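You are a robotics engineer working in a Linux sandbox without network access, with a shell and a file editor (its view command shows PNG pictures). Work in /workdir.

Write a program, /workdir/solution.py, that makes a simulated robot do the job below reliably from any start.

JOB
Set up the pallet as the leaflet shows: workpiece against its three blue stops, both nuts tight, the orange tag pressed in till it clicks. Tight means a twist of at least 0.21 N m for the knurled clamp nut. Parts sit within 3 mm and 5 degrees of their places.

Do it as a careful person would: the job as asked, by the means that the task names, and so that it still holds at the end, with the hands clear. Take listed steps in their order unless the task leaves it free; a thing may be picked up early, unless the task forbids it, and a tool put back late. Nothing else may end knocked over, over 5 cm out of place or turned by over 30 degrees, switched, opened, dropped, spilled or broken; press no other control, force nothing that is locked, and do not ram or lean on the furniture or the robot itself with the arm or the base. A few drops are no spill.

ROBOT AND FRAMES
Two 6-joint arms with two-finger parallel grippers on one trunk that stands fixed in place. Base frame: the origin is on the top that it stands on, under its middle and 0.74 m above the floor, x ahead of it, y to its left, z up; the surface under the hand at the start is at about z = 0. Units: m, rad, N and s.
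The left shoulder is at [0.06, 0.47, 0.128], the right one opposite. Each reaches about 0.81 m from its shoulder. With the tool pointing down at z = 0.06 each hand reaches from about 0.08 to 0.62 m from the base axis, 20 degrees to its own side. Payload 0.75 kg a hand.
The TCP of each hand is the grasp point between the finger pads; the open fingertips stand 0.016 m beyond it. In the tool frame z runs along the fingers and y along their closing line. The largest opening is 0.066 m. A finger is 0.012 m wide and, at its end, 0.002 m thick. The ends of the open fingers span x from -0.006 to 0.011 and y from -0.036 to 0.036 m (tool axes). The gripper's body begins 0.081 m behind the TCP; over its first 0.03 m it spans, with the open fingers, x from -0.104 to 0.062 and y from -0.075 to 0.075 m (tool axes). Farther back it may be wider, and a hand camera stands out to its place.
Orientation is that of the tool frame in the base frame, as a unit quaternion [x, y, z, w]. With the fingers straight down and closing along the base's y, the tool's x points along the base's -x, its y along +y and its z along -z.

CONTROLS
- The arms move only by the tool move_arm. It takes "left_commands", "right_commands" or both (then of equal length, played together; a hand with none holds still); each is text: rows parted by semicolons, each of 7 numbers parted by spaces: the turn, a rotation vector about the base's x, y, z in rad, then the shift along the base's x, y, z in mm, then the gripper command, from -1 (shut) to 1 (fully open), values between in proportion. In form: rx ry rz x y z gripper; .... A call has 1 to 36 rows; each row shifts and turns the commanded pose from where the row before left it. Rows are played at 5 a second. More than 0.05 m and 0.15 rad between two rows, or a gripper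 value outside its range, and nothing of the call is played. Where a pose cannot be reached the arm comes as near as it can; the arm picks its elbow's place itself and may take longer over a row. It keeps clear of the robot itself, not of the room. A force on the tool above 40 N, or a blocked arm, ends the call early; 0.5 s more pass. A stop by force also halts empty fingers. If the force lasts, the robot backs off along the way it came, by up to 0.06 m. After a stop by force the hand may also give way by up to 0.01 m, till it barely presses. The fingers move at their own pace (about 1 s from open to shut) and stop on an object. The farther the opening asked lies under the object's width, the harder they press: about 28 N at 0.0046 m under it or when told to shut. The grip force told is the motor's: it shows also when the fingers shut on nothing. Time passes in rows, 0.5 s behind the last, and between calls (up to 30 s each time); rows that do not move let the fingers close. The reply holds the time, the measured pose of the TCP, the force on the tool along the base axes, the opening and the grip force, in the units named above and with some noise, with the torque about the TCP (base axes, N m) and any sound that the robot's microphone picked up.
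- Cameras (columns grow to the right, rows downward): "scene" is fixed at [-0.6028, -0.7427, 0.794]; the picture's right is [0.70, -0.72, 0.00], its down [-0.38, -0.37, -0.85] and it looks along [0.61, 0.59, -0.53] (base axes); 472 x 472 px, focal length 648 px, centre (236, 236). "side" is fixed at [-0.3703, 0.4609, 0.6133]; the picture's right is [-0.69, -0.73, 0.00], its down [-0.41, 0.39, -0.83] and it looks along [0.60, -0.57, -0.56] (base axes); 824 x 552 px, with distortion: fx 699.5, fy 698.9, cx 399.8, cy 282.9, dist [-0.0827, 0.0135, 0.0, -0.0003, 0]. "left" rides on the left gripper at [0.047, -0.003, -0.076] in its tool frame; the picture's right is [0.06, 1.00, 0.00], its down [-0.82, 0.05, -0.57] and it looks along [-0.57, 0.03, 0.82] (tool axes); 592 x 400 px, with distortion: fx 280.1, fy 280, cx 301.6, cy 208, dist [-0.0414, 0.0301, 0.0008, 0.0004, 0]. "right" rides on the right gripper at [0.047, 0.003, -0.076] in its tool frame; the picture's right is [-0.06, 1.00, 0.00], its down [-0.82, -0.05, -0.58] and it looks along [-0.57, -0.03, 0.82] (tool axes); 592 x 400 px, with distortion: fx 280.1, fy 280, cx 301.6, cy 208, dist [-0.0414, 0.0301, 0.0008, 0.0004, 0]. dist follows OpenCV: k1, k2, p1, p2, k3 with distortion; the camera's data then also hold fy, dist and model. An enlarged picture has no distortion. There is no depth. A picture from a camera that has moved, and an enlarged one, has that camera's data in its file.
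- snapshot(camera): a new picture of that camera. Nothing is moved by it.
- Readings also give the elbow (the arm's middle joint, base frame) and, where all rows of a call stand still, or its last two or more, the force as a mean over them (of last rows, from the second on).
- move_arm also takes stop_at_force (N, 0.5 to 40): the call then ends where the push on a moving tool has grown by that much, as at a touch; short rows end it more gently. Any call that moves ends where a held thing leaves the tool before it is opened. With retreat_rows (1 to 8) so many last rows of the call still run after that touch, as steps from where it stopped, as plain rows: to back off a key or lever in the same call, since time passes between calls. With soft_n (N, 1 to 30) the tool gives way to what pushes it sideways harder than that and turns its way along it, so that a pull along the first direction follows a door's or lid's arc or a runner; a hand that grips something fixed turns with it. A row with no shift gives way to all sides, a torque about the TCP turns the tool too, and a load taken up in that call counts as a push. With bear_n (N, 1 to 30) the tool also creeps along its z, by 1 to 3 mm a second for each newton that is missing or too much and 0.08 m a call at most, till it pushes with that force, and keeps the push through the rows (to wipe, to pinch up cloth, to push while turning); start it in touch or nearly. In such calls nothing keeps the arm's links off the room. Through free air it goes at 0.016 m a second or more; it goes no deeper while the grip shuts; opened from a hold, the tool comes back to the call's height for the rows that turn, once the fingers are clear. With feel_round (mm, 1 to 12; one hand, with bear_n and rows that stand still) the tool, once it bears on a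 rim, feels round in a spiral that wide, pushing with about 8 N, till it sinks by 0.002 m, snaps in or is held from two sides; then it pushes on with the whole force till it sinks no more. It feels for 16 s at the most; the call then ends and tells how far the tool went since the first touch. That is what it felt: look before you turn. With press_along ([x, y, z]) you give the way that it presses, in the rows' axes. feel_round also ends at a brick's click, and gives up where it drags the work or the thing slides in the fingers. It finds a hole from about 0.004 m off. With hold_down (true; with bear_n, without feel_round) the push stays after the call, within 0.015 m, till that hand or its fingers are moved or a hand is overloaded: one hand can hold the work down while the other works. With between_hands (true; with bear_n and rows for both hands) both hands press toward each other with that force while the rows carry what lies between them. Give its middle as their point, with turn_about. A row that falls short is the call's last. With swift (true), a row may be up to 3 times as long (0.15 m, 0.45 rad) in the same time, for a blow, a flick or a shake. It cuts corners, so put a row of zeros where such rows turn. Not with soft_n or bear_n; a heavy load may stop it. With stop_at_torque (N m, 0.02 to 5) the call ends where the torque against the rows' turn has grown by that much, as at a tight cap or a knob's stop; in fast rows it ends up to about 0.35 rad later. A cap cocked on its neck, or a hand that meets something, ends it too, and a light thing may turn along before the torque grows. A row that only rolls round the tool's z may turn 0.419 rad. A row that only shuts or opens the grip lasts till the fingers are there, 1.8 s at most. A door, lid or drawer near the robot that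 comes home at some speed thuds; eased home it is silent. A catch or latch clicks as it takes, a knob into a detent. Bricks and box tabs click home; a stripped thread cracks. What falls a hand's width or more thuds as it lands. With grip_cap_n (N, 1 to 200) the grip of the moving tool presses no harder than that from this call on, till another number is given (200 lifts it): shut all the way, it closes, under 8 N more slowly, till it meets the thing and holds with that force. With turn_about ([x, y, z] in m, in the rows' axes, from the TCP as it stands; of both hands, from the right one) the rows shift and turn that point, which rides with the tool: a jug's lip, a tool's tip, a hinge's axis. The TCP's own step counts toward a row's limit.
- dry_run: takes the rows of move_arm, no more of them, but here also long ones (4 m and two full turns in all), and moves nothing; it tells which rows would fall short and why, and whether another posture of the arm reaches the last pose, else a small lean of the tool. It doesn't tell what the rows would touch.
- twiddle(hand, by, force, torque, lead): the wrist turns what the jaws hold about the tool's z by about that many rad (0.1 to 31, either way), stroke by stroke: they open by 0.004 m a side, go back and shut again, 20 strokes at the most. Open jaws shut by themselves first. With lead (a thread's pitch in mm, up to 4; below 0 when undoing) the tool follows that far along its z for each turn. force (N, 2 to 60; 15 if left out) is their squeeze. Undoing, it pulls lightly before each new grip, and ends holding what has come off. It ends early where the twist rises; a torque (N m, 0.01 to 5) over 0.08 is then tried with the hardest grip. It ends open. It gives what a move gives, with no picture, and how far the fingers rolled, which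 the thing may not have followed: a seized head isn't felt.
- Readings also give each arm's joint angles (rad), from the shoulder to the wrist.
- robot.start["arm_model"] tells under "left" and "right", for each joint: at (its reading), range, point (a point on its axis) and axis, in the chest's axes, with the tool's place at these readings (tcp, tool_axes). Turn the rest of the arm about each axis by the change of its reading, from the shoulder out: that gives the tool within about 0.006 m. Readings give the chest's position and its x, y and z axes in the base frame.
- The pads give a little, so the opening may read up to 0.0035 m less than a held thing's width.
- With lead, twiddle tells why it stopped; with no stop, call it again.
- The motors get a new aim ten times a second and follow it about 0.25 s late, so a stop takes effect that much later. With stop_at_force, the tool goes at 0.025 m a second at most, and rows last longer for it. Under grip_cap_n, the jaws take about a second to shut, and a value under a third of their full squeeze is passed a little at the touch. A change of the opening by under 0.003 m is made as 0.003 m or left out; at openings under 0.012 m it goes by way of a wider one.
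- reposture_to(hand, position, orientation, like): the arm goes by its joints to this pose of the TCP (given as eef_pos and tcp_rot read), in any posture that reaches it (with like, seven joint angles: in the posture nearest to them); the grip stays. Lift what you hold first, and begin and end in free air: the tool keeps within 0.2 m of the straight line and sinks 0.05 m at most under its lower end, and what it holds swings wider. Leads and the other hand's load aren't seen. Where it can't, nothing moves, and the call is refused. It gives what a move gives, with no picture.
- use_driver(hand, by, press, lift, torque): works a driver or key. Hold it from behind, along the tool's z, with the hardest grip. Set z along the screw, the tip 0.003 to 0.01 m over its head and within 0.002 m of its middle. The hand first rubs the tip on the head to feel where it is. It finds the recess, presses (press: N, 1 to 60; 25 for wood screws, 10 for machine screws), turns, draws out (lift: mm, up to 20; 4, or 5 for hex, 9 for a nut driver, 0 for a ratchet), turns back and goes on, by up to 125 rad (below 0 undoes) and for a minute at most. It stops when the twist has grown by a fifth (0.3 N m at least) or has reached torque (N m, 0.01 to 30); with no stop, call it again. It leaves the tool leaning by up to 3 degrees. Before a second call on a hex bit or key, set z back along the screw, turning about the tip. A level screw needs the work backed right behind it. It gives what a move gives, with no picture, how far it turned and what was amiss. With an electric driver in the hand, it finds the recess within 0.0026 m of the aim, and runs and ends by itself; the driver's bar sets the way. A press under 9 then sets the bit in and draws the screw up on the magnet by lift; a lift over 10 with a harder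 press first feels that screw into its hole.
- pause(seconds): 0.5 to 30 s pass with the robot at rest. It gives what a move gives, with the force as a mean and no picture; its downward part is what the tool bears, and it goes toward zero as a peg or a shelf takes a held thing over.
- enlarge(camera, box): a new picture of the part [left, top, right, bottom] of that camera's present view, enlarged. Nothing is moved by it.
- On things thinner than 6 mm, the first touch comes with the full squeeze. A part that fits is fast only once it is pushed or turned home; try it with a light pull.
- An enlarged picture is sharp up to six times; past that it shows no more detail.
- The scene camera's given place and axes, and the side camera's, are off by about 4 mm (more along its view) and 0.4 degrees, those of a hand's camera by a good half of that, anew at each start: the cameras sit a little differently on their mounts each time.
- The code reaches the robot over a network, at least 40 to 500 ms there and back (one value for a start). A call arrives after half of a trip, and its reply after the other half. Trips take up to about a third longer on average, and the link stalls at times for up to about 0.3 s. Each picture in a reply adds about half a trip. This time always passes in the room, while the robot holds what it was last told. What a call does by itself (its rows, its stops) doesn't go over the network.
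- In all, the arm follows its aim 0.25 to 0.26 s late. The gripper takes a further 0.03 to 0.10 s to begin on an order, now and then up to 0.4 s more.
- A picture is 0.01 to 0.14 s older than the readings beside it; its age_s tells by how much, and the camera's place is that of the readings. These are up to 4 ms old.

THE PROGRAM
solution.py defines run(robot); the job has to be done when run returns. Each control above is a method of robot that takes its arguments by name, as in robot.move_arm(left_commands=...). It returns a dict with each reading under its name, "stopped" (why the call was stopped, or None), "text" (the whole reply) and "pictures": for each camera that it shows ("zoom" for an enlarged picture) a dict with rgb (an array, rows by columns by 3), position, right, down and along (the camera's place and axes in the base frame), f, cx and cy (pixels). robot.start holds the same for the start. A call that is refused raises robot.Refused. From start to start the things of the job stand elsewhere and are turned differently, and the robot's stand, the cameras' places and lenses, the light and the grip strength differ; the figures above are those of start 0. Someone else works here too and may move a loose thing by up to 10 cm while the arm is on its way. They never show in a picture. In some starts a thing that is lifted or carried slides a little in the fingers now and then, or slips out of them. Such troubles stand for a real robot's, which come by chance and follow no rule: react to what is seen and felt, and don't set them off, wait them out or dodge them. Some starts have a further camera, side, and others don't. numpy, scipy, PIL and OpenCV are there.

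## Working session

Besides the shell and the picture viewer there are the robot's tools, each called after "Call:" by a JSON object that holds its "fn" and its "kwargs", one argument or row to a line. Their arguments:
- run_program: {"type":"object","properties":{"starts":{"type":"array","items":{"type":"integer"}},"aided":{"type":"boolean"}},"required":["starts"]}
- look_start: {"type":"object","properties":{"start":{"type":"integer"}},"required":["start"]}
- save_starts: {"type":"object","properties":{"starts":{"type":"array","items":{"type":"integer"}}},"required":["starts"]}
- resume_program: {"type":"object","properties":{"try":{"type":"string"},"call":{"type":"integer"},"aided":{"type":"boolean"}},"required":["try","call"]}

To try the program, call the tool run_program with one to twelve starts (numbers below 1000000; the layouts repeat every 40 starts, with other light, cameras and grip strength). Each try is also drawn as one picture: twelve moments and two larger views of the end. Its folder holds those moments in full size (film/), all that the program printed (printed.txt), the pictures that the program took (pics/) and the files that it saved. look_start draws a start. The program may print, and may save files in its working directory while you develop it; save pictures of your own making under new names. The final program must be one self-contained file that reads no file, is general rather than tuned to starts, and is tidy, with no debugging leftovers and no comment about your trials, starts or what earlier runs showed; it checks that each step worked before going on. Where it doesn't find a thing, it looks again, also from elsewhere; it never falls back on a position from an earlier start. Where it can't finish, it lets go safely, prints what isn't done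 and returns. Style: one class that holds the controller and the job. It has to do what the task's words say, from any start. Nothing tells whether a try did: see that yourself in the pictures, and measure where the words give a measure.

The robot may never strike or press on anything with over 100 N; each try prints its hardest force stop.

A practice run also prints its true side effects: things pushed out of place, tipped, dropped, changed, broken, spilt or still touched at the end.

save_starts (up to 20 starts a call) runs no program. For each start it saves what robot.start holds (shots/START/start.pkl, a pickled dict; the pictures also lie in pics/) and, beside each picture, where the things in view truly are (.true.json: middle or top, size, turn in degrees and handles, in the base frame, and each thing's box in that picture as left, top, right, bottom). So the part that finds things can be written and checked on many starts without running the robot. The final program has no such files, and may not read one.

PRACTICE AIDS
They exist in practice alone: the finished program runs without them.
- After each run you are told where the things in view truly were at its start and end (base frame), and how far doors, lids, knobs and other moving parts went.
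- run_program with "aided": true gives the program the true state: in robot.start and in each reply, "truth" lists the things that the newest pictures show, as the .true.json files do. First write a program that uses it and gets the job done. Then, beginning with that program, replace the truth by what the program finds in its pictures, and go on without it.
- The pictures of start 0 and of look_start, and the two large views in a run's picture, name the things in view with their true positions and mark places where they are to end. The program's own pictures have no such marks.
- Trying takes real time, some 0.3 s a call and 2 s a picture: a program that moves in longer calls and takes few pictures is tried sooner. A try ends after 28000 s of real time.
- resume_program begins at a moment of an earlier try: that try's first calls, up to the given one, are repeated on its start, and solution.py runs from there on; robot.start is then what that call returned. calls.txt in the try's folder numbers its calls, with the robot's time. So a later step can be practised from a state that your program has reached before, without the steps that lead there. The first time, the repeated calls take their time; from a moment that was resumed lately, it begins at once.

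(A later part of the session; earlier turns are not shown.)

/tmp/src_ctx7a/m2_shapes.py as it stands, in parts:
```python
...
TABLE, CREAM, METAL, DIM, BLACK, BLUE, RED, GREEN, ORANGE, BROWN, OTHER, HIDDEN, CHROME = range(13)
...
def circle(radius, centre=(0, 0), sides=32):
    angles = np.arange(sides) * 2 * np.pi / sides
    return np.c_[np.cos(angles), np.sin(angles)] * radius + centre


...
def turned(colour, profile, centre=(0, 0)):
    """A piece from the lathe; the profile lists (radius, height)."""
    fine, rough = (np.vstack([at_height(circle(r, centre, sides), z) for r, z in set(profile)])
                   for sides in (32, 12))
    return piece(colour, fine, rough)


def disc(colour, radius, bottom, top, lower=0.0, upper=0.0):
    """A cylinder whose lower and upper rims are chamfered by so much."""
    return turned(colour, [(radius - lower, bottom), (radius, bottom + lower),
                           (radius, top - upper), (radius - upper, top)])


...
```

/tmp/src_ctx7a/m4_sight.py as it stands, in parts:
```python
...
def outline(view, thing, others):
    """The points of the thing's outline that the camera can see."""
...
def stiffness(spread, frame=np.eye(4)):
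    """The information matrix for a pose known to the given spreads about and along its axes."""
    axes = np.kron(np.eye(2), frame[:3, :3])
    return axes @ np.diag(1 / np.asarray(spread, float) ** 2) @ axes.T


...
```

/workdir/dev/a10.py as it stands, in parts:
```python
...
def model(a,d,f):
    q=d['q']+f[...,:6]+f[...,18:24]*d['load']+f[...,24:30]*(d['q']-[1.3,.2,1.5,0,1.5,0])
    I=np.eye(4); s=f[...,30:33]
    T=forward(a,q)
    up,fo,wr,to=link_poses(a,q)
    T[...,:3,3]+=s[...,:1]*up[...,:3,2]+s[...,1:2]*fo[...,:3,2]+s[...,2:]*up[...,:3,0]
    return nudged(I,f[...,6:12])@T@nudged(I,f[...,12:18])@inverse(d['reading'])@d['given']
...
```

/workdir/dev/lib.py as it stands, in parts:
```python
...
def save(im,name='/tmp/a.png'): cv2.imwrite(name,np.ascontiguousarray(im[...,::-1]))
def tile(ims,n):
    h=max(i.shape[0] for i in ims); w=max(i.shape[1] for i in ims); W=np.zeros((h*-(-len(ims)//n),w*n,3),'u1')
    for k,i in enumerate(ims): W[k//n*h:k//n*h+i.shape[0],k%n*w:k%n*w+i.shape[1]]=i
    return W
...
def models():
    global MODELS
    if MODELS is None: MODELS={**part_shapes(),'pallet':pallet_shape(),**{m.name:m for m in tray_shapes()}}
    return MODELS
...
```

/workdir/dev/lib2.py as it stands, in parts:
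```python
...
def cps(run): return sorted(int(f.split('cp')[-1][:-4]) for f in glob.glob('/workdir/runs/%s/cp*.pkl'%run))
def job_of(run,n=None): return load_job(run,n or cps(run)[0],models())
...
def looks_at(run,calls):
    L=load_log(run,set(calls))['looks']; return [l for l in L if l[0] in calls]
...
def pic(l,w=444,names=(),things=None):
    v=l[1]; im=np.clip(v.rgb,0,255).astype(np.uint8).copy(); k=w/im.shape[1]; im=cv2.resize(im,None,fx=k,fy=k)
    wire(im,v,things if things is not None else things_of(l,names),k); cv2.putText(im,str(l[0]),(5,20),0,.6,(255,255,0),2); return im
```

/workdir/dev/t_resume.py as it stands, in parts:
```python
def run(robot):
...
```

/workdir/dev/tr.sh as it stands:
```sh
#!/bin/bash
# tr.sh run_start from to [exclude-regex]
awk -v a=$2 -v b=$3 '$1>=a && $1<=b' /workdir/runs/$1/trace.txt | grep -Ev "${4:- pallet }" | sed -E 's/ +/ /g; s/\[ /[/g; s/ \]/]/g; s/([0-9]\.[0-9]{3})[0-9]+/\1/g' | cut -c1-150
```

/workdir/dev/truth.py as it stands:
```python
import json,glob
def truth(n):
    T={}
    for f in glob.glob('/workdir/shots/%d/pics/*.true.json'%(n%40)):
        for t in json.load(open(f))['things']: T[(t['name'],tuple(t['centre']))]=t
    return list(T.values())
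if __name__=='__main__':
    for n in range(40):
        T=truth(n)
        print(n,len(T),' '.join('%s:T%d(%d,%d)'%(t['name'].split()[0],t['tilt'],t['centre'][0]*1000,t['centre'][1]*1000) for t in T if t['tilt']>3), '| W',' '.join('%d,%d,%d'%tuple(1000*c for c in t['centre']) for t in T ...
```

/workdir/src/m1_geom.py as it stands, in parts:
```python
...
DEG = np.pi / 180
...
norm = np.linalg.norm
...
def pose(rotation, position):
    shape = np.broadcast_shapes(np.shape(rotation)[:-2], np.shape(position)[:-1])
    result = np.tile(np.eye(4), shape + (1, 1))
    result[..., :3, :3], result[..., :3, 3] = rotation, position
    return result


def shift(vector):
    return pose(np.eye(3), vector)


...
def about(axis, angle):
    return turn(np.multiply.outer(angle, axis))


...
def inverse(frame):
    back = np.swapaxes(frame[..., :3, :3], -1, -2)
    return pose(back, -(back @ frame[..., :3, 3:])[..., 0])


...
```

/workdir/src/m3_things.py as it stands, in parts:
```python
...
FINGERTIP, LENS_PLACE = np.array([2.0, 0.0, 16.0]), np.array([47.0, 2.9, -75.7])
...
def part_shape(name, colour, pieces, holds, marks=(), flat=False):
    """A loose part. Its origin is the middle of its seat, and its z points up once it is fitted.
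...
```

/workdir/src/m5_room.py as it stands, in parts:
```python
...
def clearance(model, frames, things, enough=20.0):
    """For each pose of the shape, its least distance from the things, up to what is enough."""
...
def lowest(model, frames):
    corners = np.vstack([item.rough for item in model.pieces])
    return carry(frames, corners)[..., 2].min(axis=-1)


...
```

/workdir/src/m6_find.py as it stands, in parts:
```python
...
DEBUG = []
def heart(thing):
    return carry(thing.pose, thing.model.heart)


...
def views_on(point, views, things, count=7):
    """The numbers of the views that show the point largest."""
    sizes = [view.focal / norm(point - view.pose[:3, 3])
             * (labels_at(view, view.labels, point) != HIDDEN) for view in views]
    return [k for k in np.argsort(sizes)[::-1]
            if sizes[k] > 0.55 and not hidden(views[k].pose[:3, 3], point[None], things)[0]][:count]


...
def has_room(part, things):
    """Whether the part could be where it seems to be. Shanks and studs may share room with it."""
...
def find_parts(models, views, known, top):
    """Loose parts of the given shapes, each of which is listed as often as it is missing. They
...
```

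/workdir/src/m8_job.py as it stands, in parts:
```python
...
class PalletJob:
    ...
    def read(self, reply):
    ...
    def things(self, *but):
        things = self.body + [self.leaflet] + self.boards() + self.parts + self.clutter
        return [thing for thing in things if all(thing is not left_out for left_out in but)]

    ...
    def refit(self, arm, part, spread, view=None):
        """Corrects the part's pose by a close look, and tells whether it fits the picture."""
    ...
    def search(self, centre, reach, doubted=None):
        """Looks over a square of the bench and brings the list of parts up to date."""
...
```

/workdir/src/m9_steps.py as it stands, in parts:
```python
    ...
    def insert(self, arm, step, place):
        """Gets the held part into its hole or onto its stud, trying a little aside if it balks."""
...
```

View /tmp/o.png

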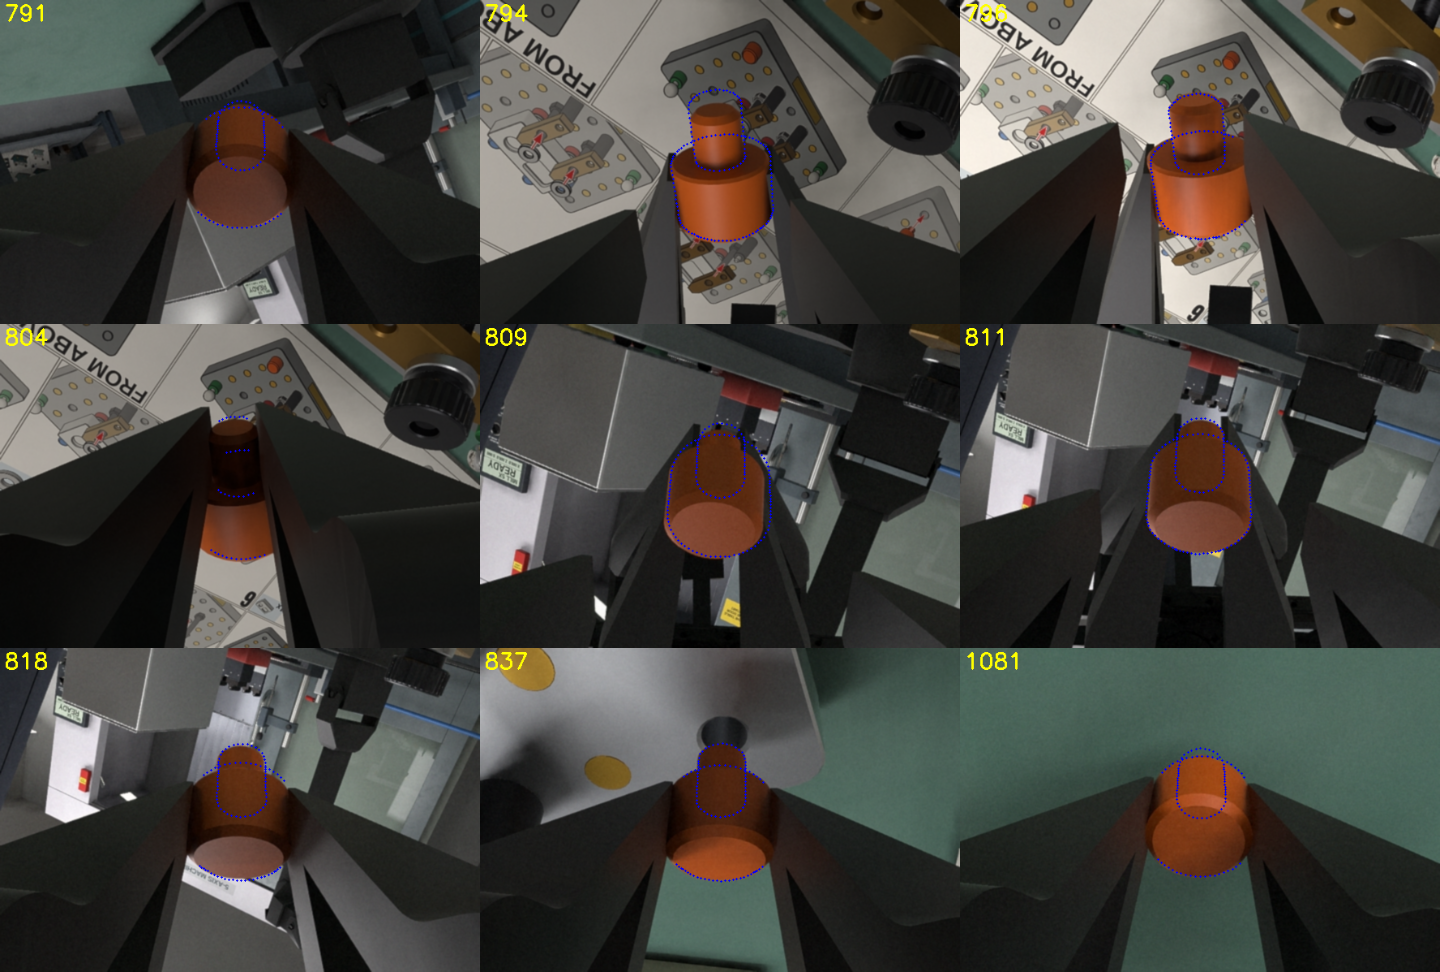

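```bash
cd /workdir; cp -r src /tmp/src_ctx8a
cat dev/lib.py | head -40
cat > /tmp/a.py <<'E'
exec(open('/workdir/dev/lib2.py').read())
import sys,re
M=dict(models())
M['tag']=part_shape("tag", ORANGE, [disc(ORANGE, 10, 0, 12.5, 0.4), turned(ORANGE,[(10,12.5),(8.5,14)]), disc(ORANGE,8.5,13.9,14), disc(ORANGE,5,-12,0,.8)],[(8*Z,20,4.5)])
def LOG(*a): pass
def study(run,only=None):
    T=open('/workdir/runs/%s/trace.txt'%run).read().split('\n'); C={}
    for a,b in zip(T,T[1:]):
        if ' hold ' in b and ' refit ' in a:
            n=re.search(r'refit (\D+) \d',a).group(1)
            if only is None or n in only: C[int(b.split()[0])]=n
    J=job_of(run)
    for l in looks_at(run,list(C)):
        v=l[1]; tool=l[3]; name=C[l[0]]
        P=min((p for n,p in l[2] if n==name),key=lambda p:norm(p[:3,3]-tool[:3,3]))
        others=[Record(model=M[n],pose=p) for n,p in l[2] if n in M and p is not P]
        J.surroundings=lambda *a: others
        tips=tool@shift(FINGERTIP-5*Z); out=[]
        for s in (0,-10,10,-20,20):
            part=Record(model=M[name],pose=tips@about(Y,s*DEG)@inverse(tips)@P)
            spread = stiffness([0.01, 0.02, 0.01, 2, 1.5, 1.5], tool) + stiffness([9, 9, 9 if part.model.flat else 1e-3, 99, 99, 99], part.pose)
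            J.refit(None,part,spread,v); h=inverse(tool)@part.pose
            out.append('%.2f (%4.0f %4.1f %4.1f)'%(part.support,np.arctan2(h[0,2],-h[2,2])/DEG,h[0,3],h[2,3]))
        print(l[0],name[:5],' | '.join(out))
if __name__=='__main__':
    t=time.time(); study('035_start14',['tag']); print(time.time()-t)
E
python3 /tmp/a.py
```

```text
import glob,pickle,json,sys,time
exec(compile(''.join(open(_f).read() for _f in sorted(glob.glob('/workdir/src/m*.py'))),'/workdir/solution.py','exec'))
np.set_printoptions(precision=2,suppress=True,linewidth=200)
sys.path.insert(0,'/workdir/dev')
from truth import truth
def load_pic(path):
    c=json.load(open(path+'.json')); c['rgb']=cv2.imread(path+'.png')[...,::-1].copy(); return c
def true_pose(t,model):
    z=np.vstack([p.corners for p in model.pieces]); mid=(z.min(0)+z.max(0))/2
    return shift(np.array(t['centre'])*1000)@about(Z,t['yaw']*DEG)@about(X,t['tilt']*DEG)@shift(-mid)
def overlay(view,things,others=(),scale=1,box=None,gain=1.3):
    im=np.clip(view.rgb*gain,0,255).astype('u1'); x0,y0,x1,y1=box or (0,0,im.shape[1],im.shape[0])
    im=cv2.resize(im[y0:y1,x0:x1],None,fx=scale,fy=scale,interpolation=cv2.INTER_CUBIC)
    for t in things:
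        l=outline(view,t,list(things)+list(others))
        for p in ((l.pixels-[x0,y0]+.5)*scale-.5).round().astype(int):
            if 0<=p[0]<im.shape[1] and 0<=p[1]<im.shape[0]: im[p[1],p[0]]=(255,0,255)
    return im
def save(im,name='/tmp/a.png'): cv2.imwrite(name,np.ascontiguousarray(im[...,::-1]))
def tile(ims,n):
    h=max(i.shape[0] for i in ims); w=max(i.shape[1] for i in ims); W=np.zeros((h*-(-len(ims)//n),w*n,3),'u1')
    for k,i in enumerate(ims): W[k//n*h:k//n*h+i.shape[0],k%n*w:k%n*w+i.shape[1]]=i
    return W
PAL=np.array([(40,110,80),(220,200,150),(200,200,220),(100,100,110),(0,0,0),(0,60,255),(255,0,0),(0,255,0),(255,128,0),(150,100,0),(255,0,255),(70,0,70)],'u1')
ARMS={n:linkage(m) for n,m in(('left',-1),('right',1))}
def true_pallet(s):
    t=[t for t in truth(s) if 'pallet' in t['name']][0]
    return shift([t['centre'][0]*1000,t['centre'][1]*1000,24])@about(Z,t['yaw']*DEG)
def old_views(s,run='011'):
    L=[d for k,d in pickle.load(open('/workdir/runs/%s_start%d/log.pkl'%(run,s),'rb')) if k=='pic']; out=[]
    for h in ARMS:
        D=[d for d in L if d['h']==h]
        if not D: continue
        cast=np.median([table_colour(d['pic']['rgb'])/table_colour(d['pic']['rgb'])[1] for d in D if not d['box']],0)/TABLE_TINT*100
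        for d in D:
            v=view_of(d['pic'],cast); v.d=d; v.given=v.pose; v.labels[covered(v,d['reading'],hand_shape(66).pieces[:4],.015)]=HIDDEN; out.append(v)
    return out
NAME={'aluminium workpiece':'workpiece','strap clamp':'strap','thick washer':'washer'}
COUNT={'workpiece':1,'strap':2,'stop pin':3,'rest pad':3,'datum ball':2,'tag':1,'heel post':2,'nut':2,'washer':2}
def load_run(run,s):
789 tag 0.82 ( -10  2.9 17.8) | 0.55 (  -0  2.2 17.8) | 0.58 ( -20  4.2 16.8) | 0.49 (  10  2.6 15.4) | 0.62 ( -20  4.4 16.5)
791 tag 0.82 ( -10  3.1 17.8) | 0.51 (  -0  2.3 18.1) | 0.62 ( -21  4.8 16.3) | 0.46 (  11  2.8 15.2) | 0.53 ( -24  5.4 15.4)
804 tag 0.75 ( -97 -8.8 17.1) | 0.81 ( -92 -9.5 18.3) | 0.61 (-107 -6.2 12.9) | 0.57 ( -76 -1.5  0.3) | 0.17 (-120 -7.6 19.1)
806 tag 0.79 ( -97 -8.9 17.8) | 0.68 ( -92 -14.6 25.2) | 0.54 (-107 -6.5 13.8) | 0.26 ( -82 -2.7  3.0) | 0.68 (-118 -2.3  6.8)
818 tag 0.54 ( -21  3.4 20.2) | 0.43 ( -18  2.5 21.5) | 0.84 ( -30  4.7 18.9) | 0.30 (  -3  1.4 21.7) | 0.59 ( -40  8.6 12.5)
820 tag 0.44 ( -22  3.3 20.7) | 0.46 ( -12  6.0 16.4) | 0.69 ( -31  4.9 18.9) | 0.29 (  -6  1.5 22.5) | 0.42 ( -39  7.6 14.2)
837 tag 0.47 ( -22  3.4 20.5) | 0.48 ( -20  3.6 20.3) | 0.78 ( -31  4.9 18.9) | 0.33 (  -6  1.7 22.2) | 0.45 ( -40  7.8 13.9)
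849 tag 0.48 ( -22  3.4 20.5) | 0.54 ( -20  3.9 19.8) | 0.79 ( -31  4.9 18.9) | 0.33 (  -6  2.4 21.2) | 0.45 ( -40  7.9 13.7)
857 tag 0.47 ( -22  3.4 20.5) | 0.52 ( -20  3.7 20.0) | 0.78 ( -31  4.9 18.8) | 0.33 (  -6  2.2 21.5) | 0.45 ( -39  7.7 14.0)
869 tag 0.46 ( -22  3.3 20.6) | 0.48 ( -19  3.9 19.6) | 0.79 ( -31  4.9 18.8) | 0.33 (  -6  1.7 22.1) | 0.44 ( -39  7.6 14.3)
882 tag 0.47 ( -22  3.4 20.4) | 0.47 ( -19  4.0 19.5) | 0.79 ( -31  4.9 18.8) | 0.33 (  -6  1.5 22.4) | 0.43 ( -40  8.6 12.6)
895 tag 0.46 ( -22  3.3 20.5) | 0.48 ( -20  3.7 19.9) | 0.77 ( -30  4.9 18.8) | 0.32 (  -6  1.6 22.4) | 0.43 ( -39  7.7 14.1)
898 tag 0.48 ( -22  3.3 20.5) | 0.48 ( -12  6.1 16.1) | 0.68 ( -30  4.9 18.8) | 0.33 (  -6  1.7 22.0) | 0.44 ( -39  7.6 14.1)
900 tag 0.51 ( -22  3.2 20.7) | 0.49 ( -20  3.6 20.2) | 0.72 ( -31  4.9 18.9) | 0.33 (  -6  1.2 23.0) | 0.44 ( -39  7.5 14.4)
918 tag 0.53 ( -20  3.6 20.1) | 0.53 ( -20  3.6 20.1) | 0.78 ( -31  4.8 18.9) | 0.34 (  -6  1.5 22.5) | 0.40 ( -39  7.3 14.6)
931 tag 0.53 ( -21  3.6 20.1) | 0.52 ( -20  3.6 20.0) | 0.76 ( -31  4.9 18.8) | 0.33 (  -6  1.6 22.1) | 0.39 ( -39  7.3 14.6)
943 tag 0.54 ( -21  3.8 19.9) | 0.52 ( -20  3.5 20.2) | 0.80 ( -31  4.9 18.8) | 0.34 (  -6  1.5 22.3) | 0.33 ( -38  3.4 25.3)
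956 tag 0.50 ( -23  3.3 20.6) | 0.54 ( -20  3.7 20.0) | 0.77 ( -30  4.8 18.9) | 0.34 (  -6  1.7 22.2) | 0.40 ( -39  8.0 13.6)
964 tag 0.52 ( -21  3.7 20.0) | 0.52 ( -20  3.5 20.2) | 0.77 ( -30  4.8 18.8) | 0.34 (  -7  1.4 22.6) | 0.43 ( -40  8.5 12.7)
972 tag 0.53 ( -21  3.7 19.9) | 0.53 ( -20  3.5 20.1) | 0.78 ( -30  4.8 18.9) | 0.33 (  -6  1.6 22.2) | 0.41 ( -39  7.6 14.2)
975 tag 0.48 ( -22  3.2 20.6) | 0.53 ( -20  3.6 20.0) | 0.75 ( -30  4.9 18.8) | 0.33 (  -7  1.8 22.0) | 0.46 ( -40  8.9 12.1)
977 tag 0.48 ( -22  3.3 20.5) | 0.52 ( -13  5.6 16.8) | 0.66 ( -31  4.9 18.8) | 0.23 (  -3  1.4 21.9) | 0.43 ( -40  7.8 13.7)
990 tag 0.49 ( -22  3.2 20.6) | 0.48 ( -20  3.6 20.0) | 0.76 ( -30  4.8 18.9) | 0.35 (  -6  1.4 22.5) | 0.41 ( -39  7.4 14.3)
1004 tag 0.48 ( -22  3.3 20.5) | 0.40 ( -17  2.8 21.2) | 0.77 ( -30  4.8 18.8) | 0.34 (  -6  1.3 22.6) | 0.45 ( -40  8.5 12.5)
1012 tag 0.50 ( -22  3.3 20.6) | 0.44 ( -18  3.4 20.4) | 0.76 ( -30  4.8 18.8) | 0.35 (  -6  1.4 22.6) | 0.39 ( -40  8.1 13.2)
1021 tag 0.49 ( -22  3.3 20.5) | 0.40 ( -17  2.7 21.4) | 0.76 ( -30  4.8 18.8) | 0.34 (  -6  1.3 22.6) | 0.52 ( -39  7.5 14.1)
1032 tag 0.49 ( -22  3.3 20.5) | 0.48 ( -19  3.9 19.4) | 0.75 ( -30  4.8 18.8) | 0.33 (  -7  1.4 22.6) | 0.46 ( -41  9.4 11.1)
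1047 tag 0.50 ( -22  3.3 20.5) | 0.53 ( -20  3.6 20.0) | 0.76 ( -30  4.8 18.8) | 0.33 (  -6  1.2 22.7) | 0.43 ( -40  8.6 12.3)
1050 tag 0.50 ( -22  3.2 20.6) | 0.50 ( -12  5.8 16.3) | 0.66 ( -30  4.8 18.8) | 0.34 (  -6  1.6 22.2) | 0.38 ( -39  7.7 13.9)
1081 tag 0.82 ( -10  3.6 18.5) | 0.55 (  -0  3.0 18.3) | 0.58 ( -20  5.0 17.4) | 0.48 (   6  3.0 17.3) | 0.59 ( -21  5.1 17.2)
1083 tag 0.65 ( -10  3.6 18.8) | 0.53 (  -4  3.1 19.1) | 0.57 ( -14  4.1 18.6) | 0.50 (   9  3.3 16.3) | 0.50 ( -24  5.7 16.8)
1093 tag 0.72 ( -10  3.7 18.7) | 0.49 (   0  2.7 19.0) | 0.67 ( -14  4.1 18.5) | 0.46 (  12  3.3 15.8) | 0.60 ( -23  6.1 16.2)
4.0564844608306885
```

```bash
cd /workdir; python3 - <<'E'
s=open('/tmp/a.py').read()
s=s.replace("out.append('%.2f (%4.0f %4.1f %4.1f)'%(part.support,np.arctan2(h[0,2],-h[2,2])/DEG,h[0,3],h[2,3]))","out.append((part.support,np.arctan2(h[0,2],-h[2,2])/DEG,h[0,3],h[2,3]))")
s=s.replace("print(l[0],name[:5],' | '.join(out))","o=np.array(out); k=o[:,0].argmax(); N[0]+=1\n        if k and o[k,0]>o[0,0]+.02 and abs(o[k,1]-o[0,1])>2.5: print(run[4:],l[0],name[:5],o[0],o[k])")
s=s[:s.index("if __name__")]+"N=[0]\nfor r in sys.argv[1:]: study('035_start'+r)\nprint(N)\n"
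open('/tmp/b.py','w').write(s)
E
(python3 /tmp/b.py 0 1 3 6 8 > /tmp/o1.txt &  python3 /tmp/b.py 9 11 12 13 15 23 > /tmp/o2.txt; wait); cat /tmp/o1.txt /tmp/o2.txt | sed -E 's/ +/ /g' | cut -c1-100
```

```text
start0 77 rest [ 0.47 -2.25 0.39 20.6 ] [ 0.87 16.53 -3.64 21.83]
start0 134 rest [ 0.44 -2.02 1.14 21.06] [ 0.79 8.2 -2.17 23. ]
start0 186 stop [ 0.81 1.02 0.31 30.54] [ 0.85 5.48 1.87 25.49]
start0 267 datum [ 0.7 6.17 2.05 16.25] [ 0.87 0.12 -0.03 22.52]
start1 204 stop [ 0.79 0.73 1.72 29.83] [ 0.84 4.47 3. 25.53]
start1 222 stop [ 0.5 -0.31 2.46 29.29] [ 0.54 20.07 -8.54 30.06]
start1 494 washe [ 0.71 9.95 1.06 12.08] [ 0.76 29.98 -2.16 15.79]
start1 525 nut [ 0.69 -1.08 2.35 22.09] [ 0.72 7.27 0.68 22.69]
start1 628 nut [ 0.65 12.9 -2.67 24.08] [ 0.68 0.97 -0.44 23.83]
start1 630 nut [ 0.61 13.64 -0.07 20.41] [ 0.69 5.53 1.23 20.68]
start1 639 nut [ 0.58 13.58 -1.47 22.89] [ 0.65 33.49 -5.32 20.44]
start1 755 tag [ 0.58 -19.74 4.78 18.16] [ 0.62 -12.14 4.03 18.65]
start3 75 rest [ 0.49 -2.04 -0.73 21.08] [ 0.88 17.85 -5.51 23.23]
start3 104 rest [ 0.43 -1.81 -0. 20.89] [ 0.81 17.13 -4.07 22. ]
start3 119 rest [ 0.94 7.12 0.53 18.45] [ 0.98 16.57 1.44 15.15]
start3 133 rest [ 0.56 9.91 -1.03 20.38] [ 0.95 15.11 -2.75 21.54]
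start3 147 stop [ 0.86 0.7 1.81 30.41] [ 0.92 -4.57 0.94 33.81]
start3 160 stop [ 0.98 -0.13 2.23 29.52] [ 1. 4.07 3.48 25.23]
start3 797 tag [0.44 6.77 8.81 8.42] [ 0.64 19.03 4.65 11.35]
start3 799 tag [ 0.62 -0.31 2.98 18.19] [ 0.82 -10.27 3.45 18.67]
start3 811 tag [ 0.72 -113.7 -10.01 19.83] [ 0.93 -93.88 -16.51 30.15]
start3 813 tag [ 0.78 -113.65 -9.77 20.02] [ 0.87 -130.73 -11.97 29.46]
start3 819 tag [ 0.78 -113.56 -9.88 20.11] [ 0.87 -130.94 -11.92 29.21]
start3 821 tag [ 0.76 -113.45 -9.78 20.08] [ 0.79 -104.58 -13.26 25.73]
start3 828 tag [ 0.78 -113.45 -10.01 20.33] [ 0.83 -104.22 -13.49 26.03]
start3 857 tag [ 0.78 -97.73 -10.46 18.6 ] [ 0.84 -92.77 -11.43 20.12]
start3 859 tag [ 0.79 -97.28 -10.39 18.82] [ 0.84 -93.08 -11.22 20.1 ]
start3 874 tag [ 0.6 -7.05 3.09 21.27] [ 0.74 -12.91 3.64 21.05]
start3 886 tag [ 0.39 5.17 9.07 10.42] [ 0.74 -12.96 3.66 21.06]
start3 888 tag [ 0.57 -6.72 3.13 21.31] [ 0.71 -13.16 3.71 21.08]
start3 900 tag [ 0.8 -112.35 -10.48 20.95] [ 0.91 -93.23 -16.51 30.51]
start3 910 tag [ 0.77 -104.2 -14.28 26.8 ] [ 0.83 -125.45 -17.04 37.57]
start3 917 tag [ 0.75 -103.98 -14.42 27. ] [ 0.82 -125.2 -17.19 37.78]
start6 79 rest [ 0.75 -0.89 -0.13 21.25] [ 0.83 17.5 -4.07 22.83]
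start6 155 rest [ 0.79 -0.26 0.88 20.01] [ 0.9 11.85 -3.62 23.18]
start6 214 stop [ 0.84 -7.82 4.24 31.12] [ 0.91 -2.52 4.87 27.23]
start6 469 washe [ 0.81 -0.2 1.43 16.96] [ 0.83 -3.16 2.66 14.92]
start6 471 washe [ 0.65 2.97 3.41 14.46] [ 0.74 -5.6 2.54 14.9 ]
start6 491 washe [ 0.38 -2.66 -0.37 23.35] [ 0.63 -17.33 6.18 12.19]
start6 493 washe [ 0.65 -16.81 5.45 13.48] [ 0.77 -25.05 4.55 13.13]
start6 503 washe [ 0.48 -22.81 3.48 15.9 ] [ 0.79 -35.99 3.05 13.69]
start6 506 washe [ 0.55 -23.85 4.08 14.94] [ 0.6 -27.73 7.01 9.59]
start6 508 washe [ 0.71 -25.31 5.21 12.84] [ 0.81 -34.84 1.4 16.46]
start6 523 washe [ 0.72 -26.34 6.17 11.11] [ 0.78 -35.64 2.44 14.66]
start6 535 washe [ 0.75 -31.23 7.37 8.75] [ 0.81 -40.43 3.9 11.74]
start6 596 washe [ 0.7 20.28 1.74 15.41] [ 0.91 37.12 1.19 14.68]
start6 729 nut [ 0.73 1.42 0.45 22.89] [ 0.76 -1.33 1.17 22.4 ]
start8 190 stop [ 0.81 0.33 1.31 30.78] [ 0.86 4.64 2.81 25.7 ]
start8 254 stop [ 0.72 0.78 0.11 31.76] [ 0.86 -10.4 1.7 35.72]
start8 257 stop [ 0.75 -7.36 -1.52 38.81] [ 0.81 -0.91 0.33 32.32]
start8 259 stop [ 0.73 -7.22 -1.42 38.63] [ 0.86 0.61 0.77 30.92]
start8 311 stop [ 0.82 -18.76 9.87 28.16] [ 0.91 -15.9 10.1 26.53]
start8 338 datum [ 0.68 21.11 0.38 16.27] [ 0.76 16.41 -2.2 23.1 ]
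start8 572 washe [ 0.87 -0.71 3.13 11.58] [ 0.93 -3.92 4.33 9.64]
start8 611 nut [ 0.45 4.97 3.67 17.28] [ 0.55 -2.99 3.1 19.1 ]
start8 694 nut [ 0.73 1.45 1.7 20.82] [ 0.77 -1.33 2.41 20.34]
[313]
start9 73 rest [ 0.52 -4.62 2.41 20.13] [ 0.91 12.54 -3.47 24.94]
start9 88 rest [ 0.89 0.36 1.7 18.71] [ 0.96 -5.38 1.45 20.65]
start9 101 rest [ 0.47 -0.94 0.11 21.58] [ 0.91 10.39 -3.68 24.34]
start9 131 rest [ 0.54 -3.44 1.5 20.42] [ 0.93 10.5 -3.48 24.59]
start9 224 datum [ 0.84 -0.33 1.96 19.25] [ 0.87 9.61 2.12 17.6 ]
start9 301 heel [ 0.7 20.71 -8.81 32.93] [ 0.74 28.92 -13.8 31.2 ]
start11 78 rest [ 0.81 0.56 0.92 18.85] [ 0.83 -10.95 1.44 19.97]
start11 94 rest [ 0.89 6.79 0.09 19.62] [ 0.97 16.29 1.28 15.64]
start11 217 stop [ 0.86 -0.06 1.68 28.27] [ 0.89 5.26 3.31 22.98]
start11 483 washe [ 0.83 -0.02 1.91 11.32] [ 0.86 -3.44 3.38 8.92]
start11 519 nut [ 0.45 1.03 3.67 18.55] [ 0.56 -4.05 2.8 20.45]
start11 616 nut [ 0.7 -0.68 1.48 24.61] [ 0.73 8.94 -0.06 24.63]
start12 89 rest [ 0.89 10.31 1.11 17.02] [ 1. 16.77 1.95 14.29]
start12 91 rest [ 0.9 7.26 0.92 17.69] [ 0.97 1.15 0. 21.05]
start12 104 rest [ 0.61 8.24 -0.02 19.24] [ 0.85 16. -2.83 21.45]
start12 198 rest [ 0.88 -1.49 2.53 19.54] [ 0.94 -7.35 2.55 20.73]
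start12 213 rest [ 0.52 -1.66 2.16 20.16] [ 0.94 10.96 -2.22 23.59]
start12 327 stop [ 0.89 -8.28 5.24 29.64] [ 0.92 -4.06 5.98 26.2 ]
start13 120 rest [ 0.94 10.8 0.54 18.52] [ 0.97 17.25 1.45 15.69]
start13 262 stop [ 0.48 -9.99 4.06 31.25] [ 0.91 -2.93 4.46 27.09]
start13 479 heel [ 0.59 -0.06 2.03 33.89] [ 0.62 -21.05 5.92 40.4 ]
start15 100 rest [ 0.45 -1.88 -0.73 21.08] [ 0.81 8.6 -4.21 23.1 ]
start15 113 rest [ 0.89 7.9 0.53 18.02] [ 0.93 16.58 1.58 14.38]
start15 128 rest [ 0.55 8.45 0.1 18.42] [ 0.88 15.49 -2.47 20.65]
start15 187 stop [ 0.77 -8.26 4.81 29.99] [ 0.8 -3.9 5.52 26.63]
start15 226 datum [ 0.84 21.25 -1.14 18.79] [ 0.9 30.27 -4.23 16.87]
start15 261 datum [ 0.47 -1.45 0.39 19.03] [ 0.5 19.63 -7.68 26.71]
start15 435 washe [ 0.82 -0.93 1.75 12.49] [ 0.84 -3.61 2.81 10.78]
start15 466 washe [ 0.71 9.64 2.96 15.46] [ 0.75 30.53 0.14 18.76]
start15 475 washe [ 0.79 9.99 3.02 15.07] [ 0.86 18.73 1.05 17.94]
start15 504 nut [ 0.46 -0.93 3.51 18.41] [ 0.53 -8.01 4.14 18.42]
start15 596 nut [ 0.58 10.76 -2.44 24.53] [ 0.68 0.33 -1.3 25.19]
start15 714 tag [ 0.37 -49.71 5.5 15.35] [ 0.66 -79.11 4.41 19.45]
start15 717 tag [ 0.35 -50.28 5.52 14.78] [ 0.62 -81.37 5.77 16.93]
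start23 96 rest [ 0.83 8.67 -0.47 19.3 ] [ 0.91 17.71 0.73 15.29]
start23 192 stop [ 0.47 0.67 0.81 30.04] [ 0.53 6.54 1.59 24.85]
start23 659 nut [ 0.62 6.85 -3.58 25.28] [ 0.7 0.55 -2.34 24.84]
[309]
```

```bash
cd /workdir; cat > /tmp/c.py <<'E'
exec(open('/tmp/a.py').read().split('def study')[0])
def show(run,call,name,starts):
    l=looks_at(run,[call])[0]; J=job_of(run); v=l[1]; tool=l[3]
    P=min((p for n,p in l[2] if n==name),key=lambda p:norm(p[:3,3]-tool[:3,3]))
    others=[Record(model=M[n],pose=p) for n,p in l[2] if n in M and p is not P]
    J.surroundings=lambda *a: others
    tips=tool@shift(FINGERTIP-5*Z); im=np.clip(v.rgb*1.2,0,255).astype(np.uint8).copy()
    for s,col in zip(starts,((255,255,0),(0,255,255))):
        part=Record(model=M[name],pose=tips@about(Y,s*DEG)@inverse(tips)@P)
        spread = stiffness([0.01, 0.02, 0.01, 2, 1.5, 1.5], tool) + stiffness([9, 9, 1e-3, 99, 99, 99], part.pose)
        J.refit(None,part,spread,v)
        for p in outline(v,part,others+[part]).pixels.round().astype(int): cv2.circle(im,tuple(p),1,col,-1)
        print(run,call,s,part.support,part.pose[:3,3],part.pose[:3,2])
    return im[20:380,126:466]
save(np.hstack([show('035_start0',77,'rest pad',(0,-20)),show('035_start9',73,'rest pad',(0,-20)),show('035_start6',503,'washer',(0,10)),show('035_start13',262,'stop pin',(0,-10))]),'/tmp/o.png')
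E
rm -f /tmp/o.png; python3 /tmp/c.py; dev/tr.sh 035_start0 60 80
```

```text
035_start0 77 0 0.4680071057517224 [186.17 -19.17  23.49] [-0.04  0.    1.  ]
035_start0 77 -20 0.8744592576276086 [182.25 -18.22  22.26] [ 0.28 -0.08  0.96]
035_start9 73 0 0.5192964736042862 [176.56 -35.21  25.83] [0.   0.03 1.  ]
035_start9 73 -20 0.9132136059672271 [175.96 -41.55  21.68] [0.04 0.32 0.95]
035_start6 503 0 0.47669843612681656 [114.72 -70.96  97.99] [-0.11 -0.01  0.99]
035_start6 503 10 0.6835938479471035 [119.33 -70.6  102.39] [-0.17 -0.03  0.98]
035_start13 262 0 0.47890191509633784 [170.77  20.47  22.71] [ 0. -0.  1.]
035_start13 262 -10 0.9125422956390253 [169.84  19.85  26.74] [-0.1  -0.08  0.99]
61 t122 refit rest pad 1.0 0.71 39 [0.11 -0.46 -0. -0.32 0.1 0.16]
61 t122 hold [2.12 0.06 17.53] [0. 0. -1.]
61 t122 placing left 1.8 [[0.97 -0.26 0.] [0. -0. -1.]]
63 t129 refit rest pad 0.94 0.52 39 [0.03 0.22 0. -0.2 0.06 -0.34]
63 t129 hold [1.91 0.05 17.88] [0.01 0. -1.]
74 t142 peck rest pad [0.03 0.55 -5.46] [0.5, -2.7, 0.6]
75 t144 peck rest pad [0.03 0.28 -10.44] [1.2, -2.4, 1.0]
77 t145 refit rest pad 0.5 0.4 40 [-0.51 -2.72 -0.02 -1.39 0.33 -2.6]
77 t145 hold [0.49 0.11 20.48] [-0.04 0. -1.]
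77 t145 down [-0.17 -0.08 1.7] 2.425 [1.4, -2.0, -1.1]
```

View /tmp/o.png

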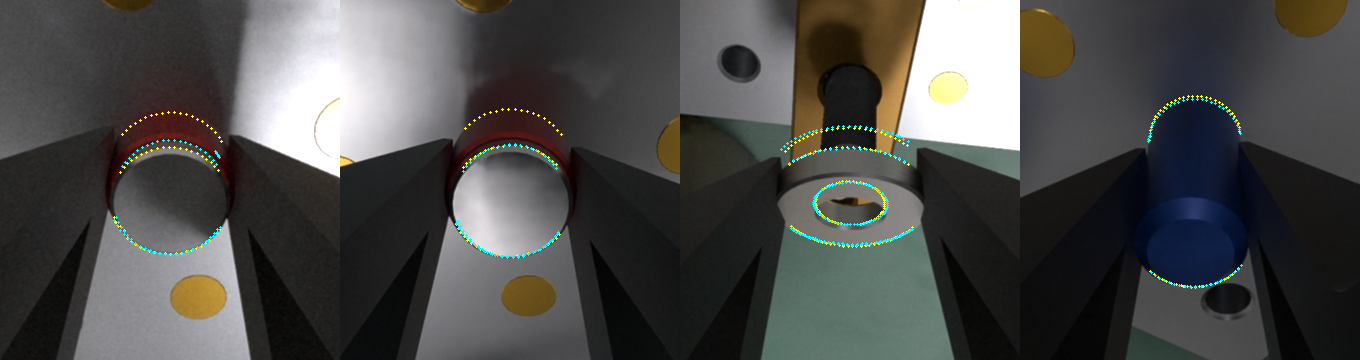

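```bash
cd /workdir; dev/tr.sh 035_start3 905 1400 " pallet " | cut -c1-140 | head -70
```

```text
905 t1418 refit tag 0.14 -0.16 84 [0.13 0.66 -1.97 1.45 16.18 13.22]
905 t1418 CP mishap the tag is not where it was
908 t1424 refit tag 1.0 0.8 29 [2.57 -0.37 -1.63 0.04 2.23 -0.62]
908 t1424 hold [-13.98 -0.54 26.41] [-0.97 0. 0.25]
908 t1424 handover 5.7 [217.29 -38.44 113.73] [[-0.17 0. -0.98] [0.03 -0. 19.67]]
910 t1428 refit tag 0.87 0.62 29 [0.21 0.11 0.03 -0.19 0.28 0.13]
910 t1428 hold [-14.2 -0.53 26.7] [-0.97 0. 0.25]
913 t1436 refit tag 0.14 -0.13 81 [-5.62 -1.99 -1.29 1.13 -0.18 1.39]
913 t1436 CP mishap the tag is not where it was
917 t1446 refit tag 0.87 0.67 29 [0.05 0.04 0. -0.05 0.11 0.05]
917 t1446 hold [-14.29 -0.55 26.8] [-0.97 0. 0.25]
917 t1446 putdown [313.17 -5.43 41.59] 45.0
929 t1471 lost tag [291.11 -5.21 10.86]
1049 t1698 CP mishap no tag is to be seen
1151 t1898 found tag [290.19 -7.11 7.] [-0. 0. -1.] 0.84 0.83
1160 t1936 lost tag [290.19 -7.11 7.]
1172 t1957 found tag [290.08 -7. 7.] [0. -0. -1.] 0.78 0.86
1180 t1986 lost tag [290.08 -7. 7.]
1229 t2072 found tag [290.12 -7.1 7.] [0. -0. -1.] 0.76 0.87
1238 t2107 lost tag [290.12 -7.1 7.]
1287 t2188 found tag [290.07 -7.13 7.] [0. 0. -1.] 0.83 0.88
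1296 t2227 lost tag [290.07 -7.13 7.]
1308 t2245 found tag [290.24 -6.67 7.56] [0.03 0.06 -1.] 0.81 0.88
1316 t2271 lost tag [290.24 -6.67 7.56]
```

```bash
cd /workdir; cat > /tmp/c.py <<'E'
exec(open('/workdir/dev/lib2.py').read())
run='035_start3'; print(cps(run)[-8:])
J=job_of(run,1049); print(J.leaflet.pose[:3,3],J.leaflet.pose[:3,0])
for a,b in ((918,929),(1152,1160)):
    L=looks_at(run,range(a,b+1)); V=[l[1] for l in L]
    DEBUG.clear()
    P=find_parts([J.models['tag']],V,J.things(),94)
    print([l[0] for l in L],len(P),[(heart(p).round(),round(p.support,2),round(p.agreement,2),round(p.merit,2)) for p in DEBUG])
    print(views_on(np.array([290,-7,7.]),V,J.things()))
save(tile([pic(l,400,things=[J.leaflet]) for l in L],4),'/tmp/o.png')
E
rm -f /tmp/o.png; python3 /tmp/c.py
```

```text
[1049, 1438, 1837, 2295, 2594, 2754, 3052, 3205]
[370.54  -0.2    0.  ] [ 1.    0.05 -0.  ]
[923, 925, 927, 929] 0 [(array([290.,  -7.,   7.]), np.float64(0.77), np.float64(0.82), np.float64(1.69)), (array([290.,  -7.,   7.]), np.float64(0.77), np.float64(0.86), np.float64(1.72)), (array([290.,  -7.,   7.]), np.float64(0.76), np.float64(0.84), np.float64(1.71)), (array([290.,  -7.,   7.]), np.float64(0.75), np.float64(0.84), np.float64(1.7)), (array([390.,  11.,  31.]), np.float64(0.41), np.float64(-0.42), np.float64(-0.0)), (array([ 374., -158.,   20.]), np.float64(0.34), np.float64(-0.6), np.float64(-0.16)), (array([399.,  36.,  40.]), np.float64(1.0), np.float64(-0.49), np.float64(0.51))]
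[np.int64(3), np.int64(0), np.int64(2), np.int64(1)]
[1154, 1156, 1158, 1160] 0 [(array([290.,  -7.,   7.]), np.float64(0.81), np.float64(0.86), np.float64(1.77)), (array([290.,  -7.,   7.]), np.float64(0.81), np.float64(0.87), np.float64(1.78)), (array([290.,  -7.,   7.]), np.float64(0.81), np.float64(0.84), np.float64(1.75)), (array([290.,  -7.,   7.]), np.float64(0.82), np.float64(0.86), np.float64(1.77)), (array([376.,  16.,  26.]), np.float64(0.4), np.float64(-0.26), np.float64(0.14)), (array([385., -93.,  56.]), np.float64(0.39), np.float64(-0.81), np.float64(-0.32)), (array([ 389., -152.,   16.]), np.float64(0.5), np.float64(-0.37), np.float64(0.13)), (array([378., -91.,  67.]), np.float64(0.47), np.float64(-0.78), np.float64(-0.21))]
[np.int64(0), np.int64(3), np.int64(1), np.int64(2)]
```

View /tmp/o.png

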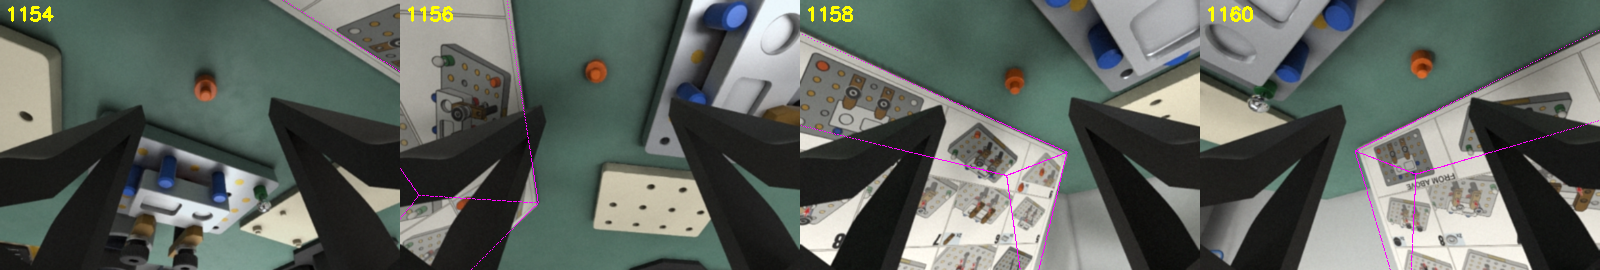

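```bash
cd /workdir; cat >> /tmp/c.py <<'E'
p=DEBUG[0]
print(p.pose.round(2),lowest(p.model,p.pose))
for t in J.things(): print(t.model.name, t.pose[:3,3].round(), has_room(p,[t]), clearance(p.model,p.pose,[t]))
E
python3 /tmp/c.py | tail -32 | grep -v "True"
```

```text
[923, 925, 927, 929] 0 [(array([290.,  -7.,   7.]), np.float64(0.77), np.float64(0.82), np.float64(1.69)), (array([290.,  -7.,   7.]), np.float64(0.77), np.float64(0.86), np.float64(1.72)), (array([290.,  -7.,   7.]), np.float64(0.76), np.float64(0.84), np.float64(1.71)), (array([290.,  -7.,   7.]), np.float64(0.75), np.float64(0.84), np.float64(1.7)), (array([390.,  11.,  31.]), np.float64(0.41), np.float64(-0.42), np.float64(-0.0)), (array([ 374., -158.,   20.]), np.float64(0.34), np.float64(-0.6), np.float64(-0.16)), (array([399.,  36.,  40.]), np.float64(1.0), np.float64(-0.49), np.float64(0.51))]
[np.int64(3), np.int64(0), np.int64(2), np.int64(1)]
[1154, 1156, 1158, 1160] 0 [(array([290.,  -7.,   7.]), np.float64(0.81), np.float64(0.86), np.float64(1.77)), (array([290.,  -7.,   7.]), np.float64(0.81), np.float64(0.87), np.float64(1.78)), (array([290.,  -7.,   7.]), np.float64(0.81), np.float64(0.84), np.float64(1.75)), (array([290.,  -7.,   7.]), np.float64(0.82), np.float64(0.86), np.float64(1.77)), (array([376.,  16.,  26.]), np.float64(0.4), np.float64(-0.26), np.float64(0.14)), (array([385., -93.,  56.]), np.float64(0.39), np.float64(-0.81), np.float64(-0.32)), (array([ 389., -152.,   16.]), np.float64(0.5), np.float64(-0.37), np.float64(0.13)), (array([378., -91.,  67.]), np.float64(0.47), np.float64(-0.78), np.float64(-0.21))]
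[np.int64(0), np.int64(3), np.int64(1), np.int64(2)]
[[  0.99   0.14  -0.   290.1 ]
 [ -0.14   0.99  -0.    -6.92]
 [  0.     0.     1.     0.33]
 [  0.     0.     0.     1.  ]] -11.665395872150487
robot [0. 0. 0.] False [20.]
robot [0. 0. 0.] False [20.]
robot [0. 0. 0.] False [20.]
leaflet [371.  -0.   0.] False [20.]
pin tray [174. 179.  21.] False [20.]
clamp tray [ 183. -267.   13.] False [20.]
pallet [144. -36.  24.] False [20.]
strap [115. -66.  63.] False [20.]
stop pin [204.  -6.  25.] False [20.]
stop pin [205. -66.  24.] False [20.]
rest pad [145. -66.  25.] False [20.]
rest pad [174. -36.  25.] False [20.]
rest pad [144.  -6.  25.] False [20.]
datum ball [ 205. -126.   25.] False [20.]
datum ball [83. 53. 24.] False [20.]
heel post [ 85. -67.  25.] False [20.]
nut [114. -66.  78.] False [20.]
heel post [84. -7. 24.] False [20.]
nut [114.  -7.  78.] False [20.]
workpiece [169. -33.  37.] False [20.]
washer [114. -66.  75.] False [20.]
washer [114.  -6.  75.] False [20.]
stop pin [174.  24.  24.] False [20.]
strap [115.  -6.  62.] False [20.]
```

```bash
cd /workdir; cat > /tmp/c.py <<'E'
import sys; sys.path.insert(0,'/workdir/dev')
from truth import truth
for s in range(40):
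    T=truth(s)
    print(s,[(t['name'][:6],int(t['tilt']),[int(c*1000) for c in t['centre']]) for t in T if abs(t.get('tilt',0))>10 and 'leaf' not in t['name']])
E
python3 /tmp/c.py | tr -d "'" | cut -c1-170
```

```text
0 []
1 [(heel p, 90, [237, 287, 9])]
2 [(stop p, 90, [245, 72, 8]), (heel p, 90, [310, 226, 9])]
3 [(stop p, 47, [186, 89, 18])]
4 [(rest p, 180, [26, 123, 13]), (stop p, 90, [238, 81, 8])]
5 [(rest p, 90, [52, 145, 10]), (heel p, 90, [308, 227, 9]), (datum , 90, [211, 91, 8])]
6 [(rest p, 180, [286, 57, 13])]
7 [(rest p, 180, [30, 224, 13]), (rest p, 180, [27, 118, 13]), (stop p, 90, [146, 271, 8])]
8 [(rest p, 180, [77, 293, 13]), (rest p, 90, [108, 84, 10])]
9 []
10 []
11 [(rest p, 180, [248, 50, 13])]
12 [(rest p, 180, [30, 176, 13]), (stop p, 90, [245, 73, 8]), (heel p, 90, [306, 208, 9])]
13 [(stop p, 90, [255, 77, 8])]
14 []
15 []
16 []
17 [(rest p, 90, [99, 86, 10]), (stop p, 90, [247, 75, 8])]
18 [(rest p, 67, [10, 118, 9]), (stop p, 90, [235, 275, 8]), (stop p, 90, [249, 83, 8])]
19 [(heel p, 90, [265, 282, 9])]
20 []
21 [(stop p, 90, [229, 107, 8])]
22 [(datum , 90, [240, 58, 8])]
23 [(rest p, 180, [253, 68, 13]), (datum , 90, [136, 275, 8])]
24 [(rest p, 90, [110, 90, 10]), (heel p, 90, [311, 240, 9])]
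25 [(stop p, 90, [305, 242, 8])]
26 [(rest p, 180, [25, 119, 13]), (datum , 90, [297, 233, 8])]
27 [(stop p, 90, [244, 73, 8])]
28 [(stop p, 90, [238, 77, 8]), (heel p, 90, [309, 203, 9])]
29 [(rest p, 90, [32, 174, 10])]
30 [(rest p, 180, [27, 173, 13])]
31 [(rest p, 90, [212, 85, 10]), (stop p, 90, [260, 68, 8])]
32 [(stop p, 47, [192, 89, 18]), (heel p, 90, [242, 66, 9])]
33 [(rest p, 180, [271, 295, 13]), (rest p, 180, [258, 47, 13])]
34 []
35 [(rest p, 90, [109, 84, 10])]
36 [(rest p, 90, [107, 87, 10])]
37 []
38 [(rest p, 180, [30, 165, 13])]
39 [(rest p, 67, [101, 91, 9])]
```

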